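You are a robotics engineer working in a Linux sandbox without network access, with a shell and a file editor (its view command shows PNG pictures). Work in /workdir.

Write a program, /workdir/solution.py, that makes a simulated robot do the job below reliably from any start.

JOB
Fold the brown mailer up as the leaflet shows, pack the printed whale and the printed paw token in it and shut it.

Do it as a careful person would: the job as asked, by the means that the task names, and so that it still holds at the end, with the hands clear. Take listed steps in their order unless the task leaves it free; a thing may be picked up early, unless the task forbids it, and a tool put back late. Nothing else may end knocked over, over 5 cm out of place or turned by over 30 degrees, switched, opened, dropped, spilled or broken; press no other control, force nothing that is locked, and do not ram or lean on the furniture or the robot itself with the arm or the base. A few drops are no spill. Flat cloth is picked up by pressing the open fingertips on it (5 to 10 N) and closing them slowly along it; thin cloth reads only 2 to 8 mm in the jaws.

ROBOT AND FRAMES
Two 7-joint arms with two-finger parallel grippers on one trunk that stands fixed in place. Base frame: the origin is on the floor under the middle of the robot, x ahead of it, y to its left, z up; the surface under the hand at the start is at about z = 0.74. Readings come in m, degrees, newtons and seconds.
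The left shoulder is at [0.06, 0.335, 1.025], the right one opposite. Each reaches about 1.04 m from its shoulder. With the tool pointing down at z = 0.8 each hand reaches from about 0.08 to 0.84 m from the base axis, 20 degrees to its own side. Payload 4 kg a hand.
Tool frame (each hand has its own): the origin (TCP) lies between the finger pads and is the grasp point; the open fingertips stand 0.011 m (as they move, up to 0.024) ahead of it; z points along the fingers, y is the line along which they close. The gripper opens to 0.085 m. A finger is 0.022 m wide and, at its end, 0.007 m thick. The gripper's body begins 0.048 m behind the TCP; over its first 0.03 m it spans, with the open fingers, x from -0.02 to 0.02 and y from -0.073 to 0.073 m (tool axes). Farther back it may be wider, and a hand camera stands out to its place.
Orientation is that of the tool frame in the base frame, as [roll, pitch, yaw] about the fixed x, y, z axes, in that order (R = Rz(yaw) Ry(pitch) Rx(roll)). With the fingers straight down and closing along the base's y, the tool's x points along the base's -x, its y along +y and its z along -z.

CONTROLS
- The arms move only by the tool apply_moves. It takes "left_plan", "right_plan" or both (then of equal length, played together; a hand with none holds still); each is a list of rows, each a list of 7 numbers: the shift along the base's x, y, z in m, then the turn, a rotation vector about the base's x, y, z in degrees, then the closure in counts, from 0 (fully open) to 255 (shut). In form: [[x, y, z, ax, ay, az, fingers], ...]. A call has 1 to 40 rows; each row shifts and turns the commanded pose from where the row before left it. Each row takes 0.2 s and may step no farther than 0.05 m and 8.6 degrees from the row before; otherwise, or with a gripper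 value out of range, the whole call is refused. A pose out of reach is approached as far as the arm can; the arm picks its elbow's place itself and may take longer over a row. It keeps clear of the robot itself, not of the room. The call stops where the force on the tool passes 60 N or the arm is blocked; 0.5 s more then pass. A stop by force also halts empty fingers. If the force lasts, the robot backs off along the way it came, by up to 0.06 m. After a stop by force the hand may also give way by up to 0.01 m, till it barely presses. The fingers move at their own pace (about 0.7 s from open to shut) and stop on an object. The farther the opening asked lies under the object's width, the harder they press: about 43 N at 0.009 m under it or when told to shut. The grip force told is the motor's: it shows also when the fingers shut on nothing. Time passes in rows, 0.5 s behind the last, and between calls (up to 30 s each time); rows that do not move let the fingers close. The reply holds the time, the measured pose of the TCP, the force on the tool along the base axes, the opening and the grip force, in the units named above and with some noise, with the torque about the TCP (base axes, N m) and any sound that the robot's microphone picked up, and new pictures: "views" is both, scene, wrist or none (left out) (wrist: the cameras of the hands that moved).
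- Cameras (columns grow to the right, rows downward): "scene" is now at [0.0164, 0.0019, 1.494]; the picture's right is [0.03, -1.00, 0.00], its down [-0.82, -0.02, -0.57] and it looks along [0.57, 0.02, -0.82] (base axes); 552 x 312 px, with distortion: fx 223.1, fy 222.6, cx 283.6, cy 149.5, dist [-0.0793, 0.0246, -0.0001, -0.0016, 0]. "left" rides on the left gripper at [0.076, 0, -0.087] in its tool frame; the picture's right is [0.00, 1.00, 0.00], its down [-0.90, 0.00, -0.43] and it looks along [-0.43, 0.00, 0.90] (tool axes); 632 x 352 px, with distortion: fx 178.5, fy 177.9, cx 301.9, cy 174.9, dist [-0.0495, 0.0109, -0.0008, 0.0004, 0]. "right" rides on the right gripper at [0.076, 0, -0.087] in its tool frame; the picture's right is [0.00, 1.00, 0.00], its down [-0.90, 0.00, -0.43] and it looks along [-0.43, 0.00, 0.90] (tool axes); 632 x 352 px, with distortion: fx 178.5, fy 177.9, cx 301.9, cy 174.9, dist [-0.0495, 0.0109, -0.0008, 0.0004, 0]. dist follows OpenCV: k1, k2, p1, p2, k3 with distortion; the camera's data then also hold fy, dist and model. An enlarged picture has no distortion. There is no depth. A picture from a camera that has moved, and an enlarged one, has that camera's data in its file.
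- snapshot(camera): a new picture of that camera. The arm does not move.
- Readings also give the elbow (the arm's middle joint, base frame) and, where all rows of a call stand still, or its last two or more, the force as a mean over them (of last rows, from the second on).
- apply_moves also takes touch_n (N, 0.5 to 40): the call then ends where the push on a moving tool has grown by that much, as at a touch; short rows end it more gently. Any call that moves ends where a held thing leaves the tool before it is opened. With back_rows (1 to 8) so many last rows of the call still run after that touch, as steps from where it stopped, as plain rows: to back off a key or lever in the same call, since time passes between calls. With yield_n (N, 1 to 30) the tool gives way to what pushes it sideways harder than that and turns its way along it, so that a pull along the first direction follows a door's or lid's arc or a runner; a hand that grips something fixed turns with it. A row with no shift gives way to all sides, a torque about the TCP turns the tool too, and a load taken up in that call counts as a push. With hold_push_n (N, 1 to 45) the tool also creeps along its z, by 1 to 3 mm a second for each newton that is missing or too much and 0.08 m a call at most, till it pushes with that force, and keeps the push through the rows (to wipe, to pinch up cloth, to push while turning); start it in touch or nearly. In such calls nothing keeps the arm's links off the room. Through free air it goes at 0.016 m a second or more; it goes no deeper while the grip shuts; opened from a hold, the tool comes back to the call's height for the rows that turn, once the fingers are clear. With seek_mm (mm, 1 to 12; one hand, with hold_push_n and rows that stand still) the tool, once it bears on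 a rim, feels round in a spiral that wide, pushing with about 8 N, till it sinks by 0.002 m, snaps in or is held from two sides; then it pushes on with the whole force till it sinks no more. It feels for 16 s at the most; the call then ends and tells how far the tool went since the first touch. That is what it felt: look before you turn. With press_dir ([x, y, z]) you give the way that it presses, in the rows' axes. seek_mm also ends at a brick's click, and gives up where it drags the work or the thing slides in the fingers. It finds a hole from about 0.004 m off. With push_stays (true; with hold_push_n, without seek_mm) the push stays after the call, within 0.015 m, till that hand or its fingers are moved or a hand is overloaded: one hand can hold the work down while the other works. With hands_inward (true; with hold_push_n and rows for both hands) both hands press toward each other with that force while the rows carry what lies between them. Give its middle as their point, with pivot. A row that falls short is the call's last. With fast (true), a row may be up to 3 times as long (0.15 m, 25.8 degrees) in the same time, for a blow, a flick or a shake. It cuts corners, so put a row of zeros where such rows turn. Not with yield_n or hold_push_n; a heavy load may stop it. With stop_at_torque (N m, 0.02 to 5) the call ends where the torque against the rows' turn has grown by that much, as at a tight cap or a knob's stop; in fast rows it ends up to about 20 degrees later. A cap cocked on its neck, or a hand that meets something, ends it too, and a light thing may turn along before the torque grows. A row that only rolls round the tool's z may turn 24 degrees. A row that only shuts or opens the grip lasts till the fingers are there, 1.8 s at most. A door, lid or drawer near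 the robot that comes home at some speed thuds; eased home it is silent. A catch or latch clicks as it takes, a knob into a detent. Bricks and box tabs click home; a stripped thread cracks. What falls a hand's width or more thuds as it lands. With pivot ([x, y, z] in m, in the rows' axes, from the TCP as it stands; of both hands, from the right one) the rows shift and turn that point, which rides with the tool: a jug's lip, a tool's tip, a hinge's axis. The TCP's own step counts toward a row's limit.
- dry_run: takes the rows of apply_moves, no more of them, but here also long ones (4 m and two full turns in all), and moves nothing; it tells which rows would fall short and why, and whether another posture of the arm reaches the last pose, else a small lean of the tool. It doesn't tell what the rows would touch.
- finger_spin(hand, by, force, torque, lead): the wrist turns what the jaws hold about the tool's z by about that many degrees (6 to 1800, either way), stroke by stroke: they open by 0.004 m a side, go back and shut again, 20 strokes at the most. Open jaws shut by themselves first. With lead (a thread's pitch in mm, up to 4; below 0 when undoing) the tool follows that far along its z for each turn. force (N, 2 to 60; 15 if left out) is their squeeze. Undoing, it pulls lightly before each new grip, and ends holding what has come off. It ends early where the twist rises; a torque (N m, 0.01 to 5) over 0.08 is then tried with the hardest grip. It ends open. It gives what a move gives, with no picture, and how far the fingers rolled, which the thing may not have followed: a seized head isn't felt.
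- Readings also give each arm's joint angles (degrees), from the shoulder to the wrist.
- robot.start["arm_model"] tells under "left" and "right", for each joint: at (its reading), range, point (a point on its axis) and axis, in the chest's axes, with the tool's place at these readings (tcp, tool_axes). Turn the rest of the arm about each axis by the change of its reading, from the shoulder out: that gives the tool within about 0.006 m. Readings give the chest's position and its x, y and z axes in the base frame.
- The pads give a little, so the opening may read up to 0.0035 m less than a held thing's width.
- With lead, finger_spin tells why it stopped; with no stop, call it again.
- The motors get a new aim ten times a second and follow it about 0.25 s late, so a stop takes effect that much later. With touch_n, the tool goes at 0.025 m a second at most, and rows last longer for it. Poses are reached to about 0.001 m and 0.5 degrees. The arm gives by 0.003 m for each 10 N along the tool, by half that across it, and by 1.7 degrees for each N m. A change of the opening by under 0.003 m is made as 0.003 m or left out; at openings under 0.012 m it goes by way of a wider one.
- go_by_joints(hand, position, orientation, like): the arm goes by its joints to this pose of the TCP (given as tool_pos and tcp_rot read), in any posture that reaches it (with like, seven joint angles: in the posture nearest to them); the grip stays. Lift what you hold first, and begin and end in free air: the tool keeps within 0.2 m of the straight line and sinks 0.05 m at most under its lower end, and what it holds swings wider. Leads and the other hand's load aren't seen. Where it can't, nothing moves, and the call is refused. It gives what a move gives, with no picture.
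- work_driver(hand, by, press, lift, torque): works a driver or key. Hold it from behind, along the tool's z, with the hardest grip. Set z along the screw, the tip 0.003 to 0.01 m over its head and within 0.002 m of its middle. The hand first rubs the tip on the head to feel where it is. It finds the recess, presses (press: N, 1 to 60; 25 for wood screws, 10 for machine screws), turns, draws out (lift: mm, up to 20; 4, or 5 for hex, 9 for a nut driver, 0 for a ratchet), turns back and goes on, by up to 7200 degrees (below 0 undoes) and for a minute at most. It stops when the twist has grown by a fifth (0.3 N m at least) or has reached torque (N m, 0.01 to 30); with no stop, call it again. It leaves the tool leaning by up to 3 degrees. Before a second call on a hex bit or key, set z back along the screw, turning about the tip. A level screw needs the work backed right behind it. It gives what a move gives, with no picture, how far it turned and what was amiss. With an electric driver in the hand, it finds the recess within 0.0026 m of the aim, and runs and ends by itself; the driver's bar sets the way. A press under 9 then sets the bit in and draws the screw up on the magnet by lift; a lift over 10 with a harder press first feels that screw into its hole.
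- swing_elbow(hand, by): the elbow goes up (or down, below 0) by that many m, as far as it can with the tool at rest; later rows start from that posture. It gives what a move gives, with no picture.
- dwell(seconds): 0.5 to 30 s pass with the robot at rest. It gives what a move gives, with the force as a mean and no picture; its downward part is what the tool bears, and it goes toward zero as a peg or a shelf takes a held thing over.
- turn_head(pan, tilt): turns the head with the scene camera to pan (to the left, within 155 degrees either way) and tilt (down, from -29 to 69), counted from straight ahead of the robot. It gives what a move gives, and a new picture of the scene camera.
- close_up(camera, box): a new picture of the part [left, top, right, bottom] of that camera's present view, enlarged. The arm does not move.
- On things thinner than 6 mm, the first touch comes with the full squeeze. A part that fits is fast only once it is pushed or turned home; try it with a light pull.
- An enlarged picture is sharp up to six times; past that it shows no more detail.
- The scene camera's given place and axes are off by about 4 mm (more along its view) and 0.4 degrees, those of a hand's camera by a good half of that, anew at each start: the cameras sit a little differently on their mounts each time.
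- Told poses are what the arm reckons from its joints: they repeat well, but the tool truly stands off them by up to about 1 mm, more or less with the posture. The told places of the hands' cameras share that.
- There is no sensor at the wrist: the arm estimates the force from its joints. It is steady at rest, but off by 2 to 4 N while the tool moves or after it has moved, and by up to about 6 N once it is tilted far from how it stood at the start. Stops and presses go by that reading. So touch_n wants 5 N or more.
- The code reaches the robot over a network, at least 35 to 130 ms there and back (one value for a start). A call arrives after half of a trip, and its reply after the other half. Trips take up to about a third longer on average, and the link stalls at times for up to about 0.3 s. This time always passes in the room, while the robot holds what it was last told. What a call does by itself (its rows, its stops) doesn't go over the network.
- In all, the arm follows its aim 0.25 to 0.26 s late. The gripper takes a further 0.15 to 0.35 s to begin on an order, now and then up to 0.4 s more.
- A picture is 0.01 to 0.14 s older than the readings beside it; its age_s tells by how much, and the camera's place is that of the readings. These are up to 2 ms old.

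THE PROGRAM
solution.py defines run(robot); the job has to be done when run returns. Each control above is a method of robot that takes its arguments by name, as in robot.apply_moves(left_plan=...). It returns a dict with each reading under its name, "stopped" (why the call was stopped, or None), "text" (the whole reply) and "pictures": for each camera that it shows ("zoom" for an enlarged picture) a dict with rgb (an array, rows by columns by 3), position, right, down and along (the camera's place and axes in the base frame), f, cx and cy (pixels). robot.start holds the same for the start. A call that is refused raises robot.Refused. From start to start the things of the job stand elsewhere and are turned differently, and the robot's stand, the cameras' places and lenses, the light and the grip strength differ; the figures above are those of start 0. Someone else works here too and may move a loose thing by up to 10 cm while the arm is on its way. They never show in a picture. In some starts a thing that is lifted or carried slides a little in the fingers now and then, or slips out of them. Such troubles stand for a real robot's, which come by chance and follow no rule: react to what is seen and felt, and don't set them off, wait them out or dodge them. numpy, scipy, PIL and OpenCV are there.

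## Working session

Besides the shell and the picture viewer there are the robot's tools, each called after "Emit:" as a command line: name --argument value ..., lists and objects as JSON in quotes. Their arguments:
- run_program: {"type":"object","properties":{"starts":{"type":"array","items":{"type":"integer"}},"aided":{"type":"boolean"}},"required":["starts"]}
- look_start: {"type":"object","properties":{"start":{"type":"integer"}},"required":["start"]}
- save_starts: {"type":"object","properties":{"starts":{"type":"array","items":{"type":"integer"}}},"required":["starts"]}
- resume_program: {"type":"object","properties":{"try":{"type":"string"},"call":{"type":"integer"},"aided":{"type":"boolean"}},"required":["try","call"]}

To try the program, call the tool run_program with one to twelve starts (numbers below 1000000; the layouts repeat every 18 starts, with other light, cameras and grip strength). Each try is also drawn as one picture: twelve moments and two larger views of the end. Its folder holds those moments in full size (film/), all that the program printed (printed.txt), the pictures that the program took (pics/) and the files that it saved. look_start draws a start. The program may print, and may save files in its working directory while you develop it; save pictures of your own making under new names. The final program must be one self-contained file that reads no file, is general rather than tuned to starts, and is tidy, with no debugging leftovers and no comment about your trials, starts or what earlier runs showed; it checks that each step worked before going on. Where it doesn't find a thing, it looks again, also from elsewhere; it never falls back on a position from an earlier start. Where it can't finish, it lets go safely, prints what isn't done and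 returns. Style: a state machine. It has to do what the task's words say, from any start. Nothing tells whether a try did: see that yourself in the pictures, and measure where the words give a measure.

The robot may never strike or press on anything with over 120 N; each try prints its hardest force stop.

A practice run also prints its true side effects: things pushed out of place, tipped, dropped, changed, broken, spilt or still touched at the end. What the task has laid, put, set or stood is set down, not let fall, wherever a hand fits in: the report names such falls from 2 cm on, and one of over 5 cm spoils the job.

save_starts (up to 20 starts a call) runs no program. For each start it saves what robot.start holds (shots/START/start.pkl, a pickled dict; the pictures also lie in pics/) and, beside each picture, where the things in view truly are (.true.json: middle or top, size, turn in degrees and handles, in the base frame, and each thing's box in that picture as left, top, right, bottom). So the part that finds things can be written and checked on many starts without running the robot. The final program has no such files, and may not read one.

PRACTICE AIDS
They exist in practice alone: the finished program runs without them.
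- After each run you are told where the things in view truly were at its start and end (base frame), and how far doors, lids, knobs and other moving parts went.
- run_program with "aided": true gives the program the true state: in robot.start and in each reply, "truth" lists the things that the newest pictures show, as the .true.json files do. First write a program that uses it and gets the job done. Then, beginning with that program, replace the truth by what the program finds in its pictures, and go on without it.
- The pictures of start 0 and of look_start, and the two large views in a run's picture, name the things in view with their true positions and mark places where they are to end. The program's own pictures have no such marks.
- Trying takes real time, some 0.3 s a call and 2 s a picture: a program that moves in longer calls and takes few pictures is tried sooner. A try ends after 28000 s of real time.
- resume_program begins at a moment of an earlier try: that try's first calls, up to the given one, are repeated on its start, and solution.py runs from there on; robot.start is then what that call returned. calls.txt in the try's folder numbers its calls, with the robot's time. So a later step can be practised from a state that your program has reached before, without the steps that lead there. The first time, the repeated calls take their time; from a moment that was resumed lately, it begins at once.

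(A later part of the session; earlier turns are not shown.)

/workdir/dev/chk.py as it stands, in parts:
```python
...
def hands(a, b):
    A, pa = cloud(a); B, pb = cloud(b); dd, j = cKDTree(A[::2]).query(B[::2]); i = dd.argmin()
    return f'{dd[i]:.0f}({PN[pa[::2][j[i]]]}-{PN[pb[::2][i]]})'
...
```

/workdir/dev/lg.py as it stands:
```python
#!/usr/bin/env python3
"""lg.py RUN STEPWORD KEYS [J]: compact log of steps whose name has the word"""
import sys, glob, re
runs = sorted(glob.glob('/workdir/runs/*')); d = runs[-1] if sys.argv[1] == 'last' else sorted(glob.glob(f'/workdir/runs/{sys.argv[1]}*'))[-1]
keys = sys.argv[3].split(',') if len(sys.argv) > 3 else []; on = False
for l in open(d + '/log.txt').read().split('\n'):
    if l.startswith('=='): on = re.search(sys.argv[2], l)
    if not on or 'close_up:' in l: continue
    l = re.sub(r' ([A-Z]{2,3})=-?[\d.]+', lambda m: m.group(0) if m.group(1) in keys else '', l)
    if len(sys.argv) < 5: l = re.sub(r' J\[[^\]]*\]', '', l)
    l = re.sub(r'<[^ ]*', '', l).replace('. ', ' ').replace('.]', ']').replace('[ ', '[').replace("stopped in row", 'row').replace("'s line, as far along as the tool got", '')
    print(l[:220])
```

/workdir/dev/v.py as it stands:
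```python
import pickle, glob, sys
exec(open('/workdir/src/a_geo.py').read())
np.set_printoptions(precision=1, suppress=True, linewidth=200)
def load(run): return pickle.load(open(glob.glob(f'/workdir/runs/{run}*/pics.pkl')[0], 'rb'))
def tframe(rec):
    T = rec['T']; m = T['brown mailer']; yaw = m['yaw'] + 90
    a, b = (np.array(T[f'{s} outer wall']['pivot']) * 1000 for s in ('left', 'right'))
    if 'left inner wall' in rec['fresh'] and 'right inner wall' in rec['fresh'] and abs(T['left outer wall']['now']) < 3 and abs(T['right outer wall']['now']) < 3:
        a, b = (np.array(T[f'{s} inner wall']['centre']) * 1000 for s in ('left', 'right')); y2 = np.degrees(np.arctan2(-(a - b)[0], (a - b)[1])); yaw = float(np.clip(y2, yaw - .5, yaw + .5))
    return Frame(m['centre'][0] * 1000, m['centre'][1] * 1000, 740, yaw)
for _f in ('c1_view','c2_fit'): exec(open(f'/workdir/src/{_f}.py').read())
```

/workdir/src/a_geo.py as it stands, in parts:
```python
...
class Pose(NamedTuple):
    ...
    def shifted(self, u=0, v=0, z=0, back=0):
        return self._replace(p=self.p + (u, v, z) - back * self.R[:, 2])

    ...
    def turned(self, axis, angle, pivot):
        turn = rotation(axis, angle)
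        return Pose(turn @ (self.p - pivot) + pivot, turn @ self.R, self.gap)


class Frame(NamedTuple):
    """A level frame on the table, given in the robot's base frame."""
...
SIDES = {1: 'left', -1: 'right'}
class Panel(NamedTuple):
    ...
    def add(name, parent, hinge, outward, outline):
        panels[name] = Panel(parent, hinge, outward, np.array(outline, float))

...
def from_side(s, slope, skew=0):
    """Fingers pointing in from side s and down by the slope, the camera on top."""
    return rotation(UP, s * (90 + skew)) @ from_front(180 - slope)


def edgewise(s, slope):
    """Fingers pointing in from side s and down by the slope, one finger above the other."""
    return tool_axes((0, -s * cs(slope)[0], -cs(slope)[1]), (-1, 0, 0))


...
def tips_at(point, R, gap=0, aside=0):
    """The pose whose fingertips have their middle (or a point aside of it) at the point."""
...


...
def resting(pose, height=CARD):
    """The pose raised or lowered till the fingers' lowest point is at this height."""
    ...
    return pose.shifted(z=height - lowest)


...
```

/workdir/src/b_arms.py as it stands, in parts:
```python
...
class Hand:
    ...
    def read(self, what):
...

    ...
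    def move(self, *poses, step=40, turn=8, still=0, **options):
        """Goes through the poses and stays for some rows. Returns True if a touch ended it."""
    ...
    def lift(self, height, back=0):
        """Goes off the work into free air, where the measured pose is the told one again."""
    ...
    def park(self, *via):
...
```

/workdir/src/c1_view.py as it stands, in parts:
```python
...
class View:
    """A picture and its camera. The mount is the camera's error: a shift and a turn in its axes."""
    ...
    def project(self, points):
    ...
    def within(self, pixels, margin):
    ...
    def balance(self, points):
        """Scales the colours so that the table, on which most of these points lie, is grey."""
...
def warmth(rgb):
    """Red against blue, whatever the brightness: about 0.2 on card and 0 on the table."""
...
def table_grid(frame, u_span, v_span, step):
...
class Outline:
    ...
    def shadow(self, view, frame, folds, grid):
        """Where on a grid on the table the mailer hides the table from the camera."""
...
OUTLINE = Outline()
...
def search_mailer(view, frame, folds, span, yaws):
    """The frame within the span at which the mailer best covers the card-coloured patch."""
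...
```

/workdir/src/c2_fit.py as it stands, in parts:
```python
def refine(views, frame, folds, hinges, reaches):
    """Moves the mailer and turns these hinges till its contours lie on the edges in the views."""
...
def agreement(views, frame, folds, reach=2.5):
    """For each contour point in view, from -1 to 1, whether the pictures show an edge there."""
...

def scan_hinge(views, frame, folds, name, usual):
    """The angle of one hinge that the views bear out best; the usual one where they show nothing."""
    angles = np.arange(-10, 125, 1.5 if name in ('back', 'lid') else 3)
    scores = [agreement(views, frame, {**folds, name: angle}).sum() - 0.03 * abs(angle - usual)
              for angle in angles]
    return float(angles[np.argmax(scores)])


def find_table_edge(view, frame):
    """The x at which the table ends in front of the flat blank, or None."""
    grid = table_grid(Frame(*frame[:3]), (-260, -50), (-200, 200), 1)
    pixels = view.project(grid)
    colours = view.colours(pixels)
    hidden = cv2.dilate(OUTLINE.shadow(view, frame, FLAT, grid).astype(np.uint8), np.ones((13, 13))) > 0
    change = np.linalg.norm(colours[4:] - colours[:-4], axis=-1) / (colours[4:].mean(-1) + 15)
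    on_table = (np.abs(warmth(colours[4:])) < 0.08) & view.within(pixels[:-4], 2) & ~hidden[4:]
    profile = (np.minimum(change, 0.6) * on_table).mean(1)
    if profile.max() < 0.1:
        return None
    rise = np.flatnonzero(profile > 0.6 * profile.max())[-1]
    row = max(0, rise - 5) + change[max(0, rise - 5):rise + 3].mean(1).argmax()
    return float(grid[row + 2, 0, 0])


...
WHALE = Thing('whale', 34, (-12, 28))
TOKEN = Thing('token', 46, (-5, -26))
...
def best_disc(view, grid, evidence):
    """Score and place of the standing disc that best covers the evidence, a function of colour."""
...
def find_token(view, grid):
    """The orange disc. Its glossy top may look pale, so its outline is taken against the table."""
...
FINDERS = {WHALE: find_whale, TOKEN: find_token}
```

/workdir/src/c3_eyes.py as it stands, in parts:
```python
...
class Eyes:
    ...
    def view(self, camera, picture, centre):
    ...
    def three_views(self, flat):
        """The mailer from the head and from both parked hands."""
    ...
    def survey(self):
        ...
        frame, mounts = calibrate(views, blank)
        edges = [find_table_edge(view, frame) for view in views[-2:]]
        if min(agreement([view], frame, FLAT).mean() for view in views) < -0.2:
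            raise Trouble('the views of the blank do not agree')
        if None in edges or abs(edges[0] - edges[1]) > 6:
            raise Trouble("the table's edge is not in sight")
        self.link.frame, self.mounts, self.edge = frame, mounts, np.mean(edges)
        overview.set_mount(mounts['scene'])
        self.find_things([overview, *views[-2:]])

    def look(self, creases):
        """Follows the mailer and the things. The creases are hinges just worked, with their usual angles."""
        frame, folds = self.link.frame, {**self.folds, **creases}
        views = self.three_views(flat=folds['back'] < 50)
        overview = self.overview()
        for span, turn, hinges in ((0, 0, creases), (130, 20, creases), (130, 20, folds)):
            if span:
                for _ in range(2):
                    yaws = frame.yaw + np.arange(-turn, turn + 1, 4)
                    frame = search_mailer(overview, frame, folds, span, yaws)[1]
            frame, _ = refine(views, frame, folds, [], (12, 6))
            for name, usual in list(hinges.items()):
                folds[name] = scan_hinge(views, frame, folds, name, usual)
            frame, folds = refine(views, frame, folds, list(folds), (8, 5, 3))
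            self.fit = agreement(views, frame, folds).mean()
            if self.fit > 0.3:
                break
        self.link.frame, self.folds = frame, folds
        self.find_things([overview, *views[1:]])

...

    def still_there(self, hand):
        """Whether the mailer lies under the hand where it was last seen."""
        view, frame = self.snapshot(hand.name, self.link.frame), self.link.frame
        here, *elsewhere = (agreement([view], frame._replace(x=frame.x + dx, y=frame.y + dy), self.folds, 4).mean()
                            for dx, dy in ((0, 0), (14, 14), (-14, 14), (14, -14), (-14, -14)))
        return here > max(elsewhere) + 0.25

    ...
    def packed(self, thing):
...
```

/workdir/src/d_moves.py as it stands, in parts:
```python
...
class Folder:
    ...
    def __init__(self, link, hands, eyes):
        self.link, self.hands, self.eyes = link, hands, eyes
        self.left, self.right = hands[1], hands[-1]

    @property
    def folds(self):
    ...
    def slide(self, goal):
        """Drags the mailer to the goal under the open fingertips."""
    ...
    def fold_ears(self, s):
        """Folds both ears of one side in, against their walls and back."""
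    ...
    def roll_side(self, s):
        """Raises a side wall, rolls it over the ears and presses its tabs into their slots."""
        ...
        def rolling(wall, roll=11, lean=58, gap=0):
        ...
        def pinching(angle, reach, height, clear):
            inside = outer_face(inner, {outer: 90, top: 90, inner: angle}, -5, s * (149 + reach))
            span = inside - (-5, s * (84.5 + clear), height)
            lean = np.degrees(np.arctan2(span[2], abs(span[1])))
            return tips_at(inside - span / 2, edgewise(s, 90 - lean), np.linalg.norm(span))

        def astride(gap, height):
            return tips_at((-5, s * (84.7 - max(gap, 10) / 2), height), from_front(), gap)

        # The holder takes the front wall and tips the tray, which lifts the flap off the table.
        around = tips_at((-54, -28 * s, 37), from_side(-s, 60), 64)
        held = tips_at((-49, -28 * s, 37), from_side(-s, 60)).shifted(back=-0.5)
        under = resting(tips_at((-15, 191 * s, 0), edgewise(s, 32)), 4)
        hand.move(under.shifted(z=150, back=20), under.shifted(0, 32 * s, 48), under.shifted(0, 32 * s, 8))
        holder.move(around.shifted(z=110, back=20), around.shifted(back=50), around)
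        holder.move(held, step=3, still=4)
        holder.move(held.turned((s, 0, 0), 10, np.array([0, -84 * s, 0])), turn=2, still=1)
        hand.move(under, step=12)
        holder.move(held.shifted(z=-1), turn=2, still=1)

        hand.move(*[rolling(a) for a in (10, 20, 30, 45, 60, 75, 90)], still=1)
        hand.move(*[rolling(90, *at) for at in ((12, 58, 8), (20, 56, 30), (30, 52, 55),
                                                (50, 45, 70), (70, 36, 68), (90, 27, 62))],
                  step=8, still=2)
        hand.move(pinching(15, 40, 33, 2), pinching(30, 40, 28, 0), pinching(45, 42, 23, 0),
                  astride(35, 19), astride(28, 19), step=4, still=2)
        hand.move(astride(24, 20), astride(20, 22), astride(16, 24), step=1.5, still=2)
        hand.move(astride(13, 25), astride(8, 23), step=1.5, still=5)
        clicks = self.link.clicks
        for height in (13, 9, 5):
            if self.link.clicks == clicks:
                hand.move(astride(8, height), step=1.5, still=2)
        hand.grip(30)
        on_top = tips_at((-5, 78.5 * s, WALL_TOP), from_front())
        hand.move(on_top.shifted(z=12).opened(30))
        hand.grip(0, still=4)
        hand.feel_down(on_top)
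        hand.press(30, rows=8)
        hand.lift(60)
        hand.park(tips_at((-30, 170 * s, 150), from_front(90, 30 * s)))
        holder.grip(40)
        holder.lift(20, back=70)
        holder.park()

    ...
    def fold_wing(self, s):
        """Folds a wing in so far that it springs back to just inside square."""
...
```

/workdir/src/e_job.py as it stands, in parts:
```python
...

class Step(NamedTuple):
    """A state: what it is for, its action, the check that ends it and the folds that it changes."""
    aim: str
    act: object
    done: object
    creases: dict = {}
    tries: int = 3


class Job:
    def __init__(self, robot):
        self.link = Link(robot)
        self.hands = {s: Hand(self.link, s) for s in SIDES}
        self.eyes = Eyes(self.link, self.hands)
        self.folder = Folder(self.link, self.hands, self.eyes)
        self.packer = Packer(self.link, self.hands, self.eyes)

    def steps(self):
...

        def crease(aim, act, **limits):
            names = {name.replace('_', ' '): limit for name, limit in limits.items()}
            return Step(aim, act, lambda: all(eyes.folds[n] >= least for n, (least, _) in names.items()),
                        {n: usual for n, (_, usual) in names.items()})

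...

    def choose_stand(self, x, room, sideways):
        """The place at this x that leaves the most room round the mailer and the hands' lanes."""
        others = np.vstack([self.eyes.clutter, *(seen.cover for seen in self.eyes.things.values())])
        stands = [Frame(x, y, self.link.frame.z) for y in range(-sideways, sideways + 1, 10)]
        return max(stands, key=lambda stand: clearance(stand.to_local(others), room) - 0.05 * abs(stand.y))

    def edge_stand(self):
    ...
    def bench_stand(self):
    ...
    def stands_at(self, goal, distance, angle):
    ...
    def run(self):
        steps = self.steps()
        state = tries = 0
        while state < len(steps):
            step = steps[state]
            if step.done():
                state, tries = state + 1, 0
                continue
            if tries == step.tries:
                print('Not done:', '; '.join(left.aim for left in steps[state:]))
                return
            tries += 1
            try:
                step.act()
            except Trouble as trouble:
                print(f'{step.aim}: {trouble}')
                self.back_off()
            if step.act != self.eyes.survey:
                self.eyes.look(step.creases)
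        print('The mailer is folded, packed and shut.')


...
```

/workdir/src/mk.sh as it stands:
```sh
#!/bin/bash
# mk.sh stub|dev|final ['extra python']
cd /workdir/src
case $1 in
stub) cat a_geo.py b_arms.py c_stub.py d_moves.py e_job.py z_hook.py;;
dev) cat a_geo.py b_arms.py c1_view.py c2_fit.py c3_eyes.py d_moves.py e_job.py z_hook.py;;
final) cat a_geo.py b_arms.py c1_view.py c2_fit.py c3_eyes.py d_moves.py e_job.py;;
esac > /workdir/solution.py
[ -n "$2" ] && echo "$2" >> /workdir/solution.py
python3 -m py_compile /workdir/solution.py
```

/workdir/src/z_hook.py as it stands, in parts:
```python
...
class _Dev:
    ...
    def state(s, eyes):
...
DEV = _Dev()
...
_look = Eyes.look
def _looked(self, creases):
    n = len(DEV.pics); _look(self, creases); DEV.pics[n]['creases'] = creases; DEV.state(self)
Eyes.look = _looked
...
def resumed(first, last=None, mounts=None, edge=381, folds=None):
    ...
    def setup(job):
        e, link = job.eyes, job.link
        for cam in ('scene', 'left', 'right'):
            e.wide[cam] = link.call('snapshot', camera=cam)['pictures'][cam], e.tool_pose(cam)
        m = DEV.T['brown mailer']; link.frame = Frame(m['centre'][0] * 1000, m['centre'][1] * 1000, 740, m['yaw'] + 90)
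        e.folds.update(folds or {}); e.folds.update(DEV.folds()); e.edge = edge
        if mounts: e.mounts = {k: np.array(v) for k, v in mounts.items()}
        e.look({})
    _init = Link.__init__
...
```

Emit:
resume_program --try "043_start0" --call 178 --aided true

```text
start 0: the program ran to its end; ended at 524 s after 65 calls; force stops 0; side effects: none; picture: runs/045_start0/film.png
truly, at the start (base frame, m): brown mailer middle [0.54, -0.032, 0.741], turned -79.0 degrees; printed whale middle [0.546, 0.302, 0.748], turned 154.0 degrees; brown mailer inside top [0.544, -0.031, 0.743], turned -79.0 degrees; printed paw token middle [0.565, -0.351, 0.748], turned -108.0 degrees; brown mailer left inner wall middle [0.506, 0.142, 0.741], turned to -0.0 degrees (shut 90.0, open 0.0); brown mailer right front ear middle [0.484, -0.146, 0.741], turned to -0.0 degrees (shut 90.0, open 0.0); brown mailer right inner wall middle [0.575, -0.206, 0.741], turned to -0.0 degrees (shut 90.0, open 0.0); brown mailer right wall top middle [0.569, -0.175, 0.741], turned to -0.0 degrees (shut 90.0, open 0.0); brown mailer left wall top middle [0.512, 0.111, 0.741], turned to -0.0 degrees (shut 90.0, open 0.0); brown mailer left front ear middle [0.445, 0.052, 0.741], turned to -0.0 degrees (shut 90.0, open 0.0); brown mailer right outer wall middle [0.562, -0.143, 0.741], turned to -0.0 degrees (shut 90.0, open 0.0); brown mailer left outer wall middle [0.518, 0.079, 0.741], turned to -0.0 degrees (shut 90.0, open 0.0); brown mailer left back ear middle [0.596, 0.082, 0.741], turned to 0.0 degrees (shut 90.0, open 0.0); brown mailer right back ear middle [0.635, -0.116, 0.741], turned to 0.0 degrees (shut 90.0, open 0.0); brown mailer front wall middle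 [0.464, -0.047, 0.741], turned to 0.0 degrees (shut 90.0, open 0.0); shipping box middle [0.688, -0.338, 0.77], turned 87.0 degrees
truly, at the end (base frame, m): brown mailer middle [0.467, -0.02, 0.741], turned -89.0 degrees; printed whale middle [0.546, 0.302, 0.748], turned 154.0 degrees; brown mailer inside top [0.471, -0.02, 0.743], turned -89.0 degrees; printed paw token middle [0.565, -0.351, 0.748], turned -108.0 degrees; brown mailer left lid wing middle [0.516, 0.074, 0.848], turned to 0.0 degrees (shut 90.0, open 0.0); brown mailer right lid wing middle [0.518, -0.113, 0.848], turned to 0.0 degrees (shut 90.0, open 0.0); brown mailer left wall top middle [0.466, 0.06, 0.8], turned to 94.1 degrees (shut 90.0, open 0.0); brown mailer right wall top middle [0.468, -0.1, 0.8], turned to 94.1 degrees (shut 90.0, open 0.0); shipping box middle [0.688, -0.338, 0.77], turned 87.0 degrees; brown mailer left outer wall middle [0.466, 0.063, 0.771], turned to 89.5 degrees (shut 90.0, open 0.0); brown mailer right outer wall middle [0.468, -0.104, 0.771], turned to 89.5 degrees (shut 90.0, open 0.0); brown mailer left back ear middle [0.494, 0.06, 0.77], turned to 89.4 degrees (shut 90.0, open 0.0); brown mailer left front ear middle [0.439, 0.06, 0.769], turned to 89.4 degrees (shut 90.0, open 0.0); brown mailer left inner wall middle [0.466, 0.056, 0.771], turned to 85.2 degrees (shut 90.0, open 0.0); brown mailer right back ear middle [0.496, -0.1, 0.77], turned to 89.4 degrees (shut 90.0, open 0.0); brown mailer right front ear middle [0.44, -0.101, 0.769], turned to 89.4 degrees (shut 90.0, open 0.0)
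truly, parts that move: brown mailer left inner wall turns from 90 (shut) to 0 (open) degrees: -0 at the start, -0 to 110.9 on the way, 85.2 at the end; brown mailer right front ear turns from 90 (shut) to 0 (open) degrees: -0 at the start, -0 to 93.1 on the way, 89.4 at the end; brown mailer right inner wall turns from 90 (shut) to 0 (open) degrees: -0 at the start, -0 to 108.5 on the way, 85.2 at the end; brown mailer right wall top turns from 90 (shut) to 0 (open) degrees: -0 at the start, -0.4 to 98.1 on the way, 94.1 at the end; brown mailer left wall top turns from 90 (shut) to 0 (open) degrees: -0 at the start, -0 to 94.2 on the way, 94.1 at the end; brown mailer left front ear turns from 90 (shut) to 0 (open) degrees: -0 at the start, -0 to 90.7 on the way, 89.4 at the end; brown mailer right outer wall turns from 90 (shut) to 0 (open) degrees: -0 at the start, -0 to 90.5 on the way, 89.5 at the end; brown mailer left outer wall turns from 90 (shut) to 0 (open) degrees: -0 at the start, -0 to 90.5 on the way, 89.5 at the end
#7 t391 : LFE=91 LBE=92 RFE=93 M(469,-20,741,0,t0) | err [-0.7 -0.3 0.1] fit0.83
#36 t464 roll the left wall ove: FR=90 BA=88 LFE=89 LBE=89 LO=90 LT=94 LI=85 RFE=93 RBE=92 M(468,-20,741,0,t0) | err [-0.7 -1.1 0.4] LI-77 LT+6 FR-5 fit0.59
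#65 t523 roll the right wall ov: FR=90 BA=89 LFE=89 LBE=89 LO=90 LT=94 LI=85 RFE=89 RBE=89 RO=90 RT=94 RI=85 M(467,-20,741,1,t0) | err [-0.4 -1.3 -0.4] RI-29 RT-34 fit0.82
The mailer is folded, packed and shut.
real 273s
```

```bash
cd /workdir; python3 dev/lg.py last 'roll the' LO,LT,LI,RO,RT,RI | grep -v park | sed -n '12,22p;38,50p'
```

```text
#18 t434 roll_side:1038 L[-5 79 46] F[1 4 0] w9.4 > LO=90 LT=69 LI=111 M(468,-21,744,0,t2)
#19 t437 roll_side:1042 L[-4 79 41] F[-0 4 10] w9.7 > LO=90 LT=75 LI=105 M(468,-21,742,0,t0)
#20 t438 roll_side:1042 L[-4 79 37] F[-1 4 10] w9.7 > LO=90 LT=76 LI=104 M(468,-21,742,0,t0)
#21 t440 roll_side:1042 L[-4 79 33] F[-0 3 10] w9.4 > LO=90 LT=77 LI=103 M(468,-21,742,0,t0)
#22 t443 grip:331 L[-4 80 34] F[-0 0 2] w29.9 > LO=90 LT=77 LI=102 M(468,-20,742,0,t0)
#23 t444 roll_side:1045 L[-5 78 99] F[-0 2 1] w29.9 > LO=90 LT=77 LI=102 M(468,-20,742,0,t0)
#24 t446 grip:331 L[-5 78 98] F[-0 2 0] w0.0 > LO=90 LT=77 LI=102 M(468,-20,742,0,t0)
#25 t448 feel_down:340 L[-5 78 93] F[-1 2 2] w0.0 > LO=90 LT=77 LI=102 M(468,-20,742,0,t0)
#26 t449 feel_down:341 L[-5 78 88] F[-1 2 4] w0.0 || heard: click / row 5 (left hand): touch > LO=90 LT=80 LI=99 M(468,-20,742,0,t0)
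#27 t452 press:344 L[-5 77 86] F[-6 6 30] w0.0 > LO=90 LT=94 LI=85 M(468,-20,742,0,t0)
#28 t453 lift:335 L[-5 78 132] F[2 2 -1] w0.0 > LO=90 LT=94 LI=85 M(468,-20,742,0,t0)
#48 t497 roll_side:1042 R[-4 -79 44] F[1 1 14] w9.4 > LO=90 LT=94 LI=85 RO=90 RT=72 RI=108 M(468,-20,742,1,t0)
#49 t498 roll_side:1042 R[-4 -79 44] F[-1 -1 22] w9.4 > LO=90 LT=94 LI=85 RO=90 RT=74 RI=107 M(468,-20,741,1,t0)
#50 t500 roll_side:1042 R[-4 -79 43] F[-3 -2 27] w9.7 || heard: click > LO=90 LT=94 LI=85 RO=90 RT=81 RI=99 M(468,-20,742,1,t0)
#51 t503 grip:331 R[-4 -79 43] F[1 1 1] w30.2 > LO=90 LT=94 LI=85 RO=90 RT=81 RI=98 M(467,-20,742,1,t0)
#52 t504 roll_side:1045 R[-5 -79 99] F[-0 -0 -1] w30.2 > LO=90 LT=94 LI=85 RO=90 RT=81 RI=98 M(467,-20,742,1,t0)
#53 t506 grip:331 R[-5 -78 98] F[-0 0 -0] w0.0 > LO=90 LT=94 LI=85 RO=90 RT=81 RI=98 M(467,-20,741,1,t0)
#54 t507 feel_down:340 R[-4 -79 92] F[0 1 0] w0.0 > LO=90 LT=94 LI=85 RO=90 RT=81 RI=98 M(467,-20,742,1,t0)
#55 t508 feel_down:341 R[-4 -79 87] F[0 0 2] w0.0 || row 6 (right hand): touch > LO=90 LT=94 LI=85 RO=90 RT=82 RI=97 M(467,-20,742,1,t0)
#56 t511 press:344 R[-4 -77 85] F[-5 -4 30] w0.0 > LO=90 LT=94 LI=85 RO=90 RT=94 RI=85 M(467,-20,742,1,t0)
#57 t513 lift:335 R[-5 -79 130] F[1 0 0] w0.0 > LO=90 LT=94 LI=85 RO=90 RT=94 RI=85 M(467,-20,742,1,t0)
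#59 t519 grip:331 L[-49 40 58] F[-0 4 3] w40.0 > LO=90 LT=94 LI=85 RT=94 RI=85 M(467,-20,741,1,t0)
#60 t521 lift:335 L[-49 75 139] F[-1 1 1] w40.0 > LO=90 LT=94 LI=85 RT=94 M(467,-20,741,1,t0)
#65 t523 roll the right wall ov: LO=90 LT=94 LI=85 RO=90 RT=94 RI=85 M(467,-20,741,1,t0) | err [-0.4 -1.3 -0.4] RI-29 RT-34 fit0.82
```

```bash
cd /workdir; cat > dev/tok.py <<'E'
exec(open('/workdir/dev/v.py').read())
import os
def mkview(rec):
    v = View(rec['cam'], rec['pic'], rec['mount']); c = rec['centre']
    v.balance(table_grid(Frame(*c[:2], 740), (-60, 260), (-400, 400), 16).reshape(-1, 3)); return v
def orange(rgb):
    hue = (rgb[..., 0] - 2 * rgb[..., 1] + rgb[..., 2]) / (rgb.sum(-1) + 20)
    return np.clip((hue - 0.02) / 0.06, 0, 1) * (warmth(rgb) > 0.1)
if __name__ == '__main__':
  for run in sys.argv[1:]:
    out = []
    for i, r in enumerate(load(run)):
        if 'printed paw token' not in r['T']: continue
        p = np.array(r['T']['printed paw token']['centre']) * 1000; p[2] = 740
        v = mkview(r)
        if r['tag'] == 'find_from_hand': grid = table_grid(Frame(*r['centre']), (-150, 150), (-150, 150), 1)
        else: grid = table_grid(Frame(r['edge'] or 331, 0, 740), (4, 470), (-580, 580), 2)
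        sc, pl = best_disc(v, grid, orange); s = find_token(v, grid)
        vis = v.within(v.project(p[None]), 2)[0]
        if sc > .1 or r['tag'] in ('overview',): out.append(f"{i}{r['tag'][:2]}{r['cam'][0]}{'+' if vis else '-'}:{sc:.2f}/{np.linalg.norm(s.place - p) if s else -1:.0f}")
    print(run, ' '.join(out))
E
python3 dev/tok.py 042_start8 042_start12 042_start9 042_start13 042_start2 044
```

```text
Traceback (most recent call last):
  File "/workdir/dev/tok.py", line 15, in <module>
    v = mkview(r)
  File "/workdir/dev/tok.py", line 4, in mkview
    v = View(rec['cam'], rec['pic'], rec['mount']); c = rec['centre']
                                     ~~~^^^^^^^^^
KeyError: 'mount'
```

```bash
cd /workdir; python3 - <<'E'
p='dev/tok.py'; s=open(p).read()
s=s.replace("rec['mount']); c = rec['centre']","rec.get('mount', np.zeros(6))); c = rec.get('centre', np.array(rec['frame'][:3]))").replace("r['edge'] or 331","r.get('edge') or 331")
open(p,'w').write(s)
E
python3 dev/tok.py 042_start8 042_start12 042_start9 042_start13 042_start2 044
```

```text
Traceback (most recent call last):
  File "/workdir/dev/tok.py", line 20, in <module>
    if sc > .1 or r['tag'] in ('overview',): out.append(f"{i}{r['tag'][:2]}{r['cam'][0]}{'+' if vis else '-'}:{sc:.2f}/{np.linalg.norm(s.place - p) if s else -1:.0f}")
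                                                                            ~~~~~~~~^^^
TypeError: 'int' object is not subscriptable
```

```bash
cd /workdir; sed -i "s/{r\['tag'\]\[:2\]}/{str(r['tag'])[:2]}/" dev/tok.py; python3 dev/tok.py 042_start8 042_start12 042_start9 042_start13 042_start2 044
```

```text
Traceback (most recent call last):
  File "/workdir/dev/tok.py", line 20, in <module>
    if sc > .1 or r['tag'] in ('overview',): out.append(f"{i}{str(r['tag'])[:2]}{r['cam'][0]}{'+' if vis else '-'}:{sc:.2f}/{np.linalg.norm(s.place - p) if s else -1:.0f}")
                                                                                 ~~~~~~~~^^^
TypeError: 'int' object is not subscriptable
```

```bash
cd /workdir; python3 - <<'E'
exec(open('/workdir/dev/v.py').read())
for run in ('042_start8','044'):
    R=load(run); print(len(R)); 
    for r in R[:10]: print({k:(v if k in('tag','cam','n','step') else '') for k,v in r.items()})
E
```

```text
9
{'tag': 'survey', 'step': 'find the things', 'cam': 'scene', 'n': 4, 'pic': '', 'T': '', 'fresh': '', 'folds': '', 'frame': '', 'tools': ''}
{'tag': 'survey', 'step': 'find the things', 'cam': 'scene', 'n': 5, 'pic': '', 'T': '', 'fresh': '', 'folds': '', 'frame': '', 'tools': ''}
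{'tag': 'cal', 'step': 'find the things', 'cam': 1, 'n': 7, 'pic': '', 'T': '', 'fresh': '', 'folds': '', 'frame': '', 'tools': ''}
{'tag': 'cal', 'step': 'find the things', 'cam': 1, 'n': 9, 'pic': '', 'T': '', 'fresh': '', 'folds': '', 'frame': '', 'tools': ''}
{'tag': 'cal', 'step': 'find the things', 'cam': -1, 'n': 12, 'pic': '', 'T': '', 'fresh': '', 'folds': '', 'frame': '', 'tools': ''}
{'tag': 'cal', 'step': 'find the things', 'cam': -1, 'n': 14, 'pic': '', 'T': '', 'fresh': '', 'folds': '', 'frame': '', 'tools': ''}
{'tag': 'look', 'step': 'find the things', 'cam': 'scene', 'n': 16, 'pic': '', 'T': '', 'fresh': '', 'folds': '', 'frame': '', 'tools': ''}
{'tag': 'look', 'step': 'find the things', 'cam': 1, 'n': 17, 'pic': '', 'T': '', 'fresh': '', 'folds': '', 'frame': '', 'tools': ''}
{'tag': 'look', 'step': 'find the things', 'cam': -1, 'n': 18, 'pic': '', 'T': '', 'fresh': '', 'folds': '', 'frame': '', 'tools': ''}
42
{'tag': 'three_views', 'step': '', 'cam': 'scene', 'n': 4, 'pic': '', 'T': '', 'fresh': '', 'folds': '', 'frame': '', 'tools': '', 'mount': '', 'belief': '', 'centre': '', 'edge': '', 'creases': ''}
{'tag': 'three_views', 'step': '', 'cam': 'left', 'n': 5, 'pic': '', 'T': '', 'fresh': '', 'folds': '', 'frame': '', 'tools': '', 'mount': '', 'belief': '', 'centre': '', 'edge': ''}
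{'tag': 'three_views', 'step': '', 'cam': 'right', 'n': 6, 'pic': '', 'T': '', 'fresh': '', 'folds': '', 'frame': '', 'tools': '', 'mount': '', 'belief': '', 'centre': '', 'edge': ''}
{'tag': 'overview', 'step': '', 'cam': 'scene', 'n': 7, 'pic': '', 'T': '', 'fresh': '', 'folds': '', 'frame': '', 'tools': '', 'mount': '', 'belief': '', 'centre': '', 'edge': ''}
{'tag': 'three_views', 'step': 'roll the left wall over', 'cam': 'scene', 'n': 33, 'pic': '', 'T': '', 'fresh': '', 'folds': '', 'frame': '', 'tools': '', 'mount': '', 'belief': '', 'centre': '', 'edge': '', 'creases': ''}
{'tag': 'three_views', 'step': 'roll the left wall over', 'cam': 'left', 'n': 34, 'pic': '', 'T': '', 'fresh': '', 'folds': '', 'frame': '', 'tools': '', 'mount': '', 'belief': '', 'centre': '', 'edge': ''}
{'tag': 'three_views', 'step': 'roll the left wall over', 'cam': 'right', 'n': 35, 'pic': '', 'T': '', 'fresh': '', 'folds': '', 'frame': '', 'tools': '', 'mount': '', 'belief': '', 'centre': '', 'edge': ''}
{'tag': 'overview', 'step': 'roll the left wall over', 'cam': 'scene', 'n': 36, 'pic': '', 'T': '', 'fresh': '', 'folds': '', 'frame': '', 'tools': '', 'mount': '', 'belief': '', 'centre': '', 'edge': ''}
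{'tag': 'three_views', 'step': 'roll the right wall over', 'cam': 'scene', 'n': 61, 'pic': '', 'T': '', 'fresh': '', 'folds': '', 'frame': '', 'tools': '', 'mount': '', 'belief': '', 'centre': '', 'edge': '', 'creases': ''}
{'tag': 'three_views', 'step': 'roll the right wall over', 'cam': 'left', 'n': 62, 'pic': '', 'T': '', 'fresh': '', 'folds': '', 'frame': '', 'tools': '', 'mount': '', 'belief': '', 'centre': '', 'edge': ''}
```

```bash
cd /workdir; ls shots | tr '\n' ' '; python3 - <<'E'
import json,glob,os
for d in sorted(glob.glob('shots/*'),key=lambda s:int(s.split('/')[1])):
    T={}
    for f in glob.glob(d+'/pics/*.true.json'):
        j=json.load(open(f)); j=j if isinstance(j,list) else j.get('things',j)
        for t in j: T[t['name']]=t
    g=lambda n: (f"{T[n]['centre'][0]*1000:4.0f} {T[n]['centre'][1]*1000:5.0f} y{T[n]['yaw']:5.0f}" if n in T else ' '*17)
    print(f"{d[6:]:>3} M {g('brown mailer')} | W {g('printed whale')} | T {g('printed paw token')} | B {g('shipping box')}")
E
```

```text
0 1 10 11 12 13 14 15 16 17 2 3 4 5 6 7 8 9   0 M  540   -32 y  -79 | W  546   302 y  154 | T  565  -351 y -108 | B  688  -338 y   87
  1 M  539   -43 y -105 | W  609   220 y  -83 | T  609  -398 y  -61 | B                  
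  2 M  478    76 y -103 | W  598   326 y  148 | T  585  -251 y  -79 | B                  
  3 M  478   -91 y -110 | W  526   302 y   29 | T  525  -309 y -117 | B                  
  4 M  532    -9 y -118 | W  585   298 y  -93 | T  574  -309 y -113 | B                  
  5 M  555    61 y  -88 | W  660   322 y   96 | T  630  -258 y  -68 | B                  
  6 M  475    31 y  -73 | W  549   263 y  -52 | T  511  -257 y -104 | B                  
  7 M  491   -26 y  -71 | W  543   299 y  109 | T  533  -300 y  -55 | B                  
  8 M  484     7 y -116 | W  518   287 y  -65 | T  560  -301 y  -72 | B                  
  9 M  476  -149 y  -66 | W  551   257 y  123 | T  509  -398 y  -86 | B                  
 10 M  539   -69 y  -72 | W  562   279 y   42 | T  580  -389 y -109 | B                  
 11 M  536   -16 y  -64 | W  597   285 y -165 | T  594  -352 y  -69 | B                  
 12 M  580    17 y  -78 | W  628   318 y   -8 | T  656  -359 y  -95 | B                  
 13 M  482    -8 y  -82 | W  564   201 y   81 | T  498  -409 y  -71 | B                  
 14 M  497   -72 y -114 | W  507   301 y -104 | T  554  -334 y  -74 | B                  
 15 M  477     6 y  -83 | W  551   233 y  109 | T  493  -307 y  -80 | B                  
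 16 M  476   178 y  -88 | W  563   398 y  -44 | T  512  -196 y  -78 | B                  
 17 M  535   -62 y -101 | W  593   315 y  105 | T  608  -333 y  -95 | B                  
```

```bash
cd /workdir; python3 - <<'E'
import re
def sub(p, a, b):
    s=open(p).read(); assert a in s, (p, a); open(p,'w').write(s.replace(a,b))
# ---- eyes
p='src/c3_eyes.py'; s=open(p).read()
i=s.index('    def look(self'); j=s.index('    def still_there')
s=s[:i]+'''    def look(self, hinges=(), outcomes=({},)):
        """Follows the mailer and the things. The outcomes are the folds that the last step may have left."""
        guesses = [{**self.folds, **outcome} for outcome in outcomes]
        views = self.three_views(flat=guesses[0]['back'] < 50)
        overview = self.overview()
        fit, frame, folds = fit_mailer(views, self.link.frame, guesses, hinges)
        if fit < 0.45:
            found = frame
            for _ in range(2):
                found = search_mailer(overview, found, folds, 130, found.yaw + np.arange(-20, 21, 4))[1]
            fit, frame, folds = max((fit, frame, folds), fit_mailer(views, found, guesses, hinges),
                                    key=lambda result: result[0])
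        self.fit = fit
        self.link.frame, self.folds = frame, folds
        self.find_things(overview)

    def find_things(self, view):
        """Looks for the things on the whole table, and maps what else stands there."""
        grid = table_grid(Frame(self.edge, 0, self.link.frame.z), (4, 470), (-580, 580), 2)
        for thing, finder in FINDERS.items():
            seen = finder(view, grid)
            if seen:
                self.things[thing] = seen
        grid = grid[2::2, ::2]
        colours = view.colours(view.project(grid))
        hidden = OUTLINE.shadow(view, self.link.frame, self.folds, grid).astype(np.uint8)
        warm = (warmth(colours) > 0.1) & (colours.mean(-1) > 30) & ~cv2.dilate(hidden, np.ones((7, 7))).astype(bool)
        self.clutter = grid[cv2.morphologyEx(warm.astype(np.uint8), cv2.MORPH_OPEN, np.ones((3, 3))) > 0]
        if TOKEN in self.things:
            self.clutter = self.clutter[np.linalg.norm(self.clutter - self.things[TOKEN].place, axis=1) > 42]

'''+s[j:]
s=s.replace("self.find_things([overview, *views[-2:]])","self.find_things(overview)")
open(p,'w').write(s)
# ---- fit
p='src/c2_fit.py'; s=open(p).read()
i=s.index('def scan_hinge'); j=s.index('def find_table_edge')
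s=s[:i]+'''def scan_hinge(views, frame, folds, name):
    """The angle of one hinge that the views bear out best; the present one where they show nothing."""
    free = name.endswith(('ear', 'wing', 'tuck', 'front', 'back'))
    angles = np.arange(-9, 125 if free else 94, 1.5 if name in ('back', 'lid') else 3)
    scores = [agreement(views, frame, {**folds, name: angle}).sum() - 0.03 * abs(angle - folds[name])
              for angle in angles]
    return float(angles[np.argmax(scores)])


def fit_mailer(views, frame, guesses, hinges):
    """The agreement, frame and folds that are found from a rough frame and the best of the guesses."""
    frame, _ = refine(views, frame, guesses[0], [], (12, 6))
    guesses = [dict(guess) for guess in guesses]
    for folds in guesses:
        for name in hinges:
            folds[name] = scan_hinge(views, frame, folds, name)
    folds = max(guesses, key=lambda guess: agreement(views, frame, guess).sum())
    frame, folds = refine(views, frame, folds, list(folds), (8, 5, 3))
    return agreement(views, frame, folds).mean(), frame, folds


'''+s[j:]
open(p,'w').write(s)
# ---- job
p='src/e_job.py'; s=open(p).read()
i=s.index('class Step'); j=s.index('class Job')
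s=s[:i]+'''class Step(NamedTuple):
    """A state: its aim, its action, the check that ends it, the hinges it works and their likely angles."""
    aim: str
    act: object
    done: object
    hinges: tuple = ()
    outcomes: tuple = ({},)
    tries: int = 3


'''+s[j:]
i=s.index('        def crease(aim'); j=s.index('    def choose_stand')
s=s[:i]+'''        def crease(aim, act, hinges, least, usual):
            return Step(aim, act, lambda: all(eyes.folds[name] >= least for name in hinges), hinges,
                        (dict.fromkeys(hinges, usual),))

        def ears(s):
            return crease(f'fold the {SIDES[s]} ears in', lambda: fold.fold_ears(s),
                          [f'{SIDES[s]} {wall} ear' for wall in ('front', 'back')], 78, 95)

        def side(s):
            parts = [f'{SIDES[s]} {part}' for part in ('outer', 'top', 'inner')]
            outcomes = [dict(zip(parts, angles)) for angles in ((90, 92, 87), (33, 33, 33), (5, 5, 5))]
            return Step(f'roll the {SIDES[s]} wall over', lambda: fold.roll_side(s),
                        lambda: s in fold.clicked and eyes.folds[parts[0]] > 82, parts[:1], outcomes, 4)

        def wing(s):
            return crease(f'fold the {SIDES[s]} wing in', lambda: fold.fold_wing(s), [f'{SIDES[s]} wing'], 88, 94)

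        def pack(thing):
            return Step(f'pack the {thing.name}', lambda: self.packer.pack(thing),
                        lambda: eyes.packed(thing), tries=6)

        return [
            Step('find the things', eyes.survey, lambda: len(eyes.things) == len(FINDERS)),
            Step('slide the blank to the edge', lambda: fold.slide(self.edge_stand()),
                 lambda: self.stands_at(self.edge_stand(), 4, 3), tries=6),
            crease('lift the lid', fold.lift_lid, ['back'], 12, 30),
            crease('raise the front wall', fold.raise_front, ['front'], 78, 85),
            crease('raise the back wall', fold.raise_back, ['back'], 76, 83),
            Step('slide the mailer back', lambda: fold.slide(self.bench_stand()),
                 lambda: self.stands_at(self.bench_stand(), 12, 3), tries=6),
            ears(1), ears(-1),
            crease('square the back wall', fold.square_back, ['back'], 80, 84),
            side(1), side(-1),
            pack(WHALE), pack(TOKEN),
            crease('crease the tuck flap', fold.fold_tuck, ['tuck'], 45, 60),
            wing(1), wing(-1),
            Step('shut the lid', fold.shut, lambda: eyes.folds['lid'] > 86, ['lid'],
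                 [{'lid': 90, 'tuck': 88}, {'lid': 40, 'tuck': 65}])]

'''+s[j:]
s=s.replace("self.eyes.look(step.creases)","self.eyes.look(step.hinges, step.outcomes)")
open(p,'w').write(s)
# ---- moves
p='src/d_moves.py'; s=open(p).read()
s=s.replace("""        self.left, self.right = hands[1], hands[-1]
""","""        self.left, self.right = hands[1], hands[-1]
        self.clicked = set()
""")
i=s.index("        # The holder takes the front wall"); j=s.index("        hand.move(pinching(15")
k=s.index("        hand.lift(60)\n        hand.park(tips_at((-30, 170")
s=s[:i]+'''        around = tips_at((-54, -28 * s, 37), from_side(-s, 60), 64)
        held = tips_at((-49, -28 * s, 37), from_side(-s, 60)).shifted(back=-0.5)
        holder.move(around.shifted(z=110, back=20), around.shifted(back=50), around)
        holder.move(held, step=3, still=4)
        wall, clicks = self.folds[outer], self.link.clicks
        if wall < 18:
            # Tipping the tray by its front wall lifts the flap off the table.
            under = resting(tips_at((-15, 191 * s, 0), edgewise(s, 32)), 4)
            hand.move(under.shifted(z=150, back=20), under.shifted(0, 32 * s, 48), under.shifted(0, 32 * s, 8))
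            holder.move(held.turned((s, 0, 0), 10, np.array([0, -84 * s, 0])), turn=2, still=1)
            hand.move(under, step=12)
            holder.move(held.shifted(z=-1), turn=2, still=1)
            hand.move(*[rolling(a) for a in (10, 20, 30, 45, 60, 75, 90)], still=1)
            rolls = [(90, 12, 58, 8), (90, 20, 56, 30), (90, 30, 52, 55), (90, 50, 45, 70)]
        else:
            # The flap is creased already and stands off the table.
            roll = np.clip(self.folds[top] + self.folds[inner], 12, 70)
            start = rolling(min(wall, 45) - 10, roll)
            hand.move(start.shifted(0, 50 * s, 70), start.shifted(0, 30 * s), start)
            rolls = [(45, roll, 58, 30), (60, roll, 54, 55), (75, roll, 46, 70)]
        hand.move(*[rolling(*at) for at in (*rolls, (90, 70, 36, 68), (90, 90, 27, 62))], step=8, still=2)
'''+s[j:k].replace("        clicks = self.link.clicks\n","")+'''        if self.link.clicks > clicks:
            self.clicked.add(s)
'''+s[k:]
open(p,'w').write(s)
# ---- hook
p='src/z_hook.py'; s=open(p).read()
s=s.replace("""def _looked(self, creases):
    n = len(DEV.pics); _look(self, creases); DEV.pics[n]['creases'] = creases; DEV.state(self)""","""def _looked(self, *a):
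    n = len(DEV.pics); _look(self, *a); DEV.pics[n]['creases'] = a; DEV.state(self)""").replace("e.look({})","e.look()")
open(p,'w').write(s)
E
src/mk.sh dev "OPT.update(truth=0, tries=2); resumed(9, 10, mounts=$(cat tmp/m0.txt))"; tail -12 runs/043_start0/calls.txt | cut -c1-150
```

```text
193 427.7 s apply_moves
194 429.8 s apply_moves
195 432.2 s apply_moves
196 434.0 s apply_moves
197 438.0 s apply_moves
198 440.0 s apply_moves
199 442.4 s apply_moves
200 444.7 s apply_moves
201 444.8 s close_up
202 444.9 s close_up
203 445.0 s close_up
204 445.1 s close_up
```

Emit:
resume_program --try "043_start0" --call 200 --aided true

```text
start 0: the program ran to its end; ended at 560 s after 58 calls; force stops 0; side effects: none; picture: runs/046_start0/film.png
truly, at the start (base frame, m): brown mailer middle [0.54, -0.032, 0.741], turned -79.0 degrees; printed whale middle [0.546, 0.302, 0.748], turned 154.0 degrees; brown mailer inside top [0.544, -0.031, 0.743], turned -79.0 degrees; printed paw token middle [0.565, -0.351, 0.748], turned -108.0 degrees; brown mailer left inner wall middle [0.506, 0.142, 0.741], turned to -0.0 degrees (shut 90.0, open 0.0); brown mailer right front ear middle [0.484, -0.146, 0.741], turned to -0.0 degrees (shut 90.0, open 0.0); brown mailer right inner wall middle [0.575, -0.206, 0.741], turned to -0.0 degrees (shut 90.0, open 0.0); brown mailer right wall top middle [0.569, -0.175, 0.741], turned to -0.0 degrees (shut 90.0, open 0.0); brown mailer left wall top middle [0.512, 0.111, 0.741], turned to -0.0 degrees (shut 90.0, open 0.0); brown mailer left front ear middle [0.445, 0.052, 0.741], turned to -0.0 degrees (shut 90.0, open 0.0); brown mailer right outer wall middle [0.562, -0.143, 0.741], turned to -0.0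 degrees (shut 90.0, open 0.0); brown mailer left outer wall middle [0.518, 0.079, 0.741], turned to -0.0 degrees (shut 90.0, open 0.0); brown mailer left back ear middle [0.596, 0.082, 0.741], turned to 0.0 degrees (shut 90.0, open 0.0); brown mailer right back ear middle [0.635, -0.116, 0.741], turned to 0.0 degrees (shut 90.0, open 0.0); brown mailer front wall middle [0.464, -0.047, 0.741], turned to 0.0 degrees (shut 90.0, open 0.0); shipping box middle [0.688, -0.338, 0.77], turned 87.0 degrees
truly, at the end (base frame, m): brown mailer middle [0.472, -0.024, 0.742], turned -91.0 degrees; printed whale middle [0.546, 0.302, 0.748], turned 154.0 degrees; brown mailer inside top [0.476, -0.024, 0.743], turned -91.0 degrees; printed paw token middle [0.565, -0.351, 0.748], turned -108.0 degrees; brown mailer left inner wall middle [0.474, 0.103, 0.793], turned to 54.8 degrees (shut 90.0, open 0.0); brown mailer right inner wall middle [0.47, -0.202, 0.742], turned to 0.4 degrees (shut 90.0, open 0.0); brown mailer left wall top middle [0.474, 0.116, 0.765], turned to 45.9 degrees (shut 90.0, open 0.0); brown mailer right lid wing middle [0.552, -0.118, 0.843], turned to 0.0 degrees (shut 90.0, open 0.0); brown mailer left lid wing middle [0.554, 0.068, 0.843], turned to 0.0 degrees (shut 90.0, open 0.0); brown mailer right wall top middle [0.47, -0.17, 0.742], turned to 0.2 degrees (shut 90.0, open 0.0); brown mailer left outer wall middle [0.473, 0.087, 0.752], turned to 20.3 degrees (shut 90.0, open 0.0); brown mailer right outer wall middle [0.471, -0.137, 0.742], turned to -0.0 degrees (shut 90.0, open 0.0); shipping box middle [0.688, -0.338, 0.77], turned 87.0 degrees; brown mailer left front ear middle [0.442, 0.06, 0.771], turned to 78.9 degrees (shut 90.0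, open 0.0); brown mailer right back ear middle [0.508, -0.104, 0.775], turned to 91.5 degrees (shut 90.0, open 0.0); brown mailer left back ear middle [0.51, 0.055, 0.775], turned to 91.6 degrees (shut 90.0, open 0.0)
truly, parts that move: brown mailer left inner wall turns from 90 (shut) to 0 (open) degrees: -0 at the start, -0 to 110.6 on the way, 54.8 at the end; brown mailer right front ear turns from 90 (shut) to 0 (open) degrees: -0 at the start, -0 to 93.1 on the way, 92.9 at the end; brown mailer right inner wall turns from 90 (shut) to 0 (open) degrees: -0 at the start, -0 to 0.4 on the way, 0.4 at the end; brown mailer right wall top turns from 90 (shut) to 0 (open) degrees: -0 at the start, -0.4 to 0.2 on the way, 0.2 at the end; brown mailer left wall top turns from 90 (shut) to 0 (open) degrees: -0 at the start, -0 to 86.5 on the way, 45.9 at the end; brown mailer left front ear turns from 90 (shut) to 0 (open) degrees: -0 at the start, -0 to 125.6 on the way, 78.9 at the end; brown mailer right outer wall turns from 90 (shut) to 0 (open) degrees: -0 at the start, -0 to 9.2 on the way, -0 at the end; brown mailer left outer wall turns from 90 (shut) to 0 (open) degrees: -0 at the start, -0 to 90.4 on the way, 20.3 at the end
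#7 t445 : LBE=88 LO=33 LT=33 LI=34 RFE=93 RBE=92 M(469,-22,741,0,t0) | err [-0.3 -0.9 -0.2] fit-0.09
#32 t497 roll the left wall ove: FR=84 BA=74 LFE=89 LBE=92 LO=31 LT=47 LI=55 RFE=93 RBE=92 M(470,-23,741,0,t0) | err [-0.1 -1.1 -0.3] LI-21 LT-14 RW+4 FR-86 BA-63 LFE-89 fit-0.19
#58 t559 roll the left wall ove: FR=84 BA=72 LFE=79 LBE=92 LO=20 LT=46 LI=55 RFE=93 RBE=92 M(472,-24,742,-1,t0) | err [-0.1 -0.3 0.2] LI+32 LT+46 RW+4 FR-77 BA-60 LFE-79 fit-0.19
Not done: roll the left wall over
real 234s
```

```bash
cd /workdir; python3 dev/lg.py last 'roll the' LO,LT,LI,FR,BA | grep -v park | head -24
```

```text
== roll the left wall over
#8 t450 roll_side:1032 R[-53 -38 52] F[-0 -1 1] w64.1 > FR=84 BA=79 LO=33 M(469,-22,741,0,t0)
#9 t452 roll_side:1033 R[-48 -40 57] F[0 -2 0] w2.9 > FR=89 BA=78 LO=32 M(470,-23,742,0,t1)
#10 t456 roll_side:1048 L[-14 165 86] F[0 4 4] w0.0 > FR=89 BA=78 LO=32 LT=33 LI=34 M(470,-23,742,0,t1)
#11 t460 roll_side:1050 L[-14 74 66] F[0 3 4] w62.3 > FR=89 BA=78 LO=18 LT=75 LI=81 M(470,-23,742,0,t0)
#12 t463 roll_side:1051 L[-4 71 42] F[1 3 2] w28.4 > FR=90 BA=78 LO=20 LT=78 LI=96 M(470,-23,742,0,t0)
#13 t466 roll_side:1053 L[-4 77 49] F[0 2 2] w15.8 > FR=89 BA=74 LO=19 LT=74 LI=94 M(470,-23,742,0,t0)
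#14 t468 roll_side:1054 L[-4 80 48] F[-0 2 2] w7.6 > FR=90 BA=74 LO=18 LT=74 LI=94 M(470,-23,742,0,t0)
#15 t470 roll_side:1057 L[-4 80 37] F[-0 1 3] w7.6 > FR=90 BA=74 LO=20 LT=82 LI=99 M(470,-23,742,0,t0)
#16 t472 roll_side:1057 L[-4 80 34] F[-0 1 5] w7.6 > FR=90 BA=74 LO=20 LT=83 LI=101 M(470,-23,742,0,t0)
#17 t474 roll_side:1057 L[-4 80 32] F[-1 2 7] w7.9 > FR=90 BA=74 LO=10 LT=84 LI=100 M(470,-23,742,0,t0)
#18 t476 grip:331 L[-4 80 33] F[-0 0 3] w29.5 > FR=89 BA=74 LO=6 LT=82 LI=102 M(470,-23,742,0,t0)
#19 t477 roll_side:1060 L[-5 79 99] F[2 3 1] w29.5 > FR=89 BA=74 LO=27 LT=50 LI=61 M(470,-23,742,0,t1)
#20 t479 grip:331 L[-4 79 99] F[2 2 1] w0.0 > FR=89 BA=74 LO=37 LT=52 LI=62 M(470,-23,742,0,t1)
#21 t480 feel_down:340 L[-4 78 93] F[2 2 2] w0.0 > FR=89 BA=74 LO=34 LT=55 LI=66 M(470,-23,742,0,t1)
#22 t482 feel_down:341 L[-4 78 89] F[2 2 2] w0.0 || row 6 (left hand): touch > FR=90 BA=74 LO=32 LT=56 LI=69 M(470,-23,742,0,t0)
#23 t484 press:344 L[-4 74 87] F[-5 2 30] w0.0 > FR=90 BA=74 LO=36 LT=53 LI=73 M(470,-23,742,0,t0)
#24 t486 lift:335 L[-4 78 131] F[2 2 2] w0.0 > FR=90 BA=74 LO=31 LT=47 LI=55 M(470,-23,742,0,t0)
#26 t492 grip:331 R[-48 -40 57] F[1 0 -1] w40.0 > FR=84 BA=74 LO=31 M(470,-23,741,0,t0)
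#27 t494 lift:335 R[-48 -76 138] F[-1 1 -0] w40.0 > FR=84 BA=74 M(470,-23,741,0,t0)
#32 t497 roll the left wall ove: FR=84 BA=74 LO=31 LT=47 LI=55 M(470,-23,741,0,t0) | err [-0.1 -1.1 -0.3] LI-21 LT-14 RW+4 FR-86 BA-63 LFE-89 fit-0.19
== roll the left wall over
#33 t505 roll_side:1032 R[-53 -36 53] F[-0 -0 2] w64.1 > FR=84 BA=74 LO=31 M(470,-23,741,0,t0)
#34 t507 roll_side:1033 R[-48 -39 58] F[-0 0 -1] w2.9 > FR=90 BA=74 LO=30 M(471,-24,742,0,t0)
```

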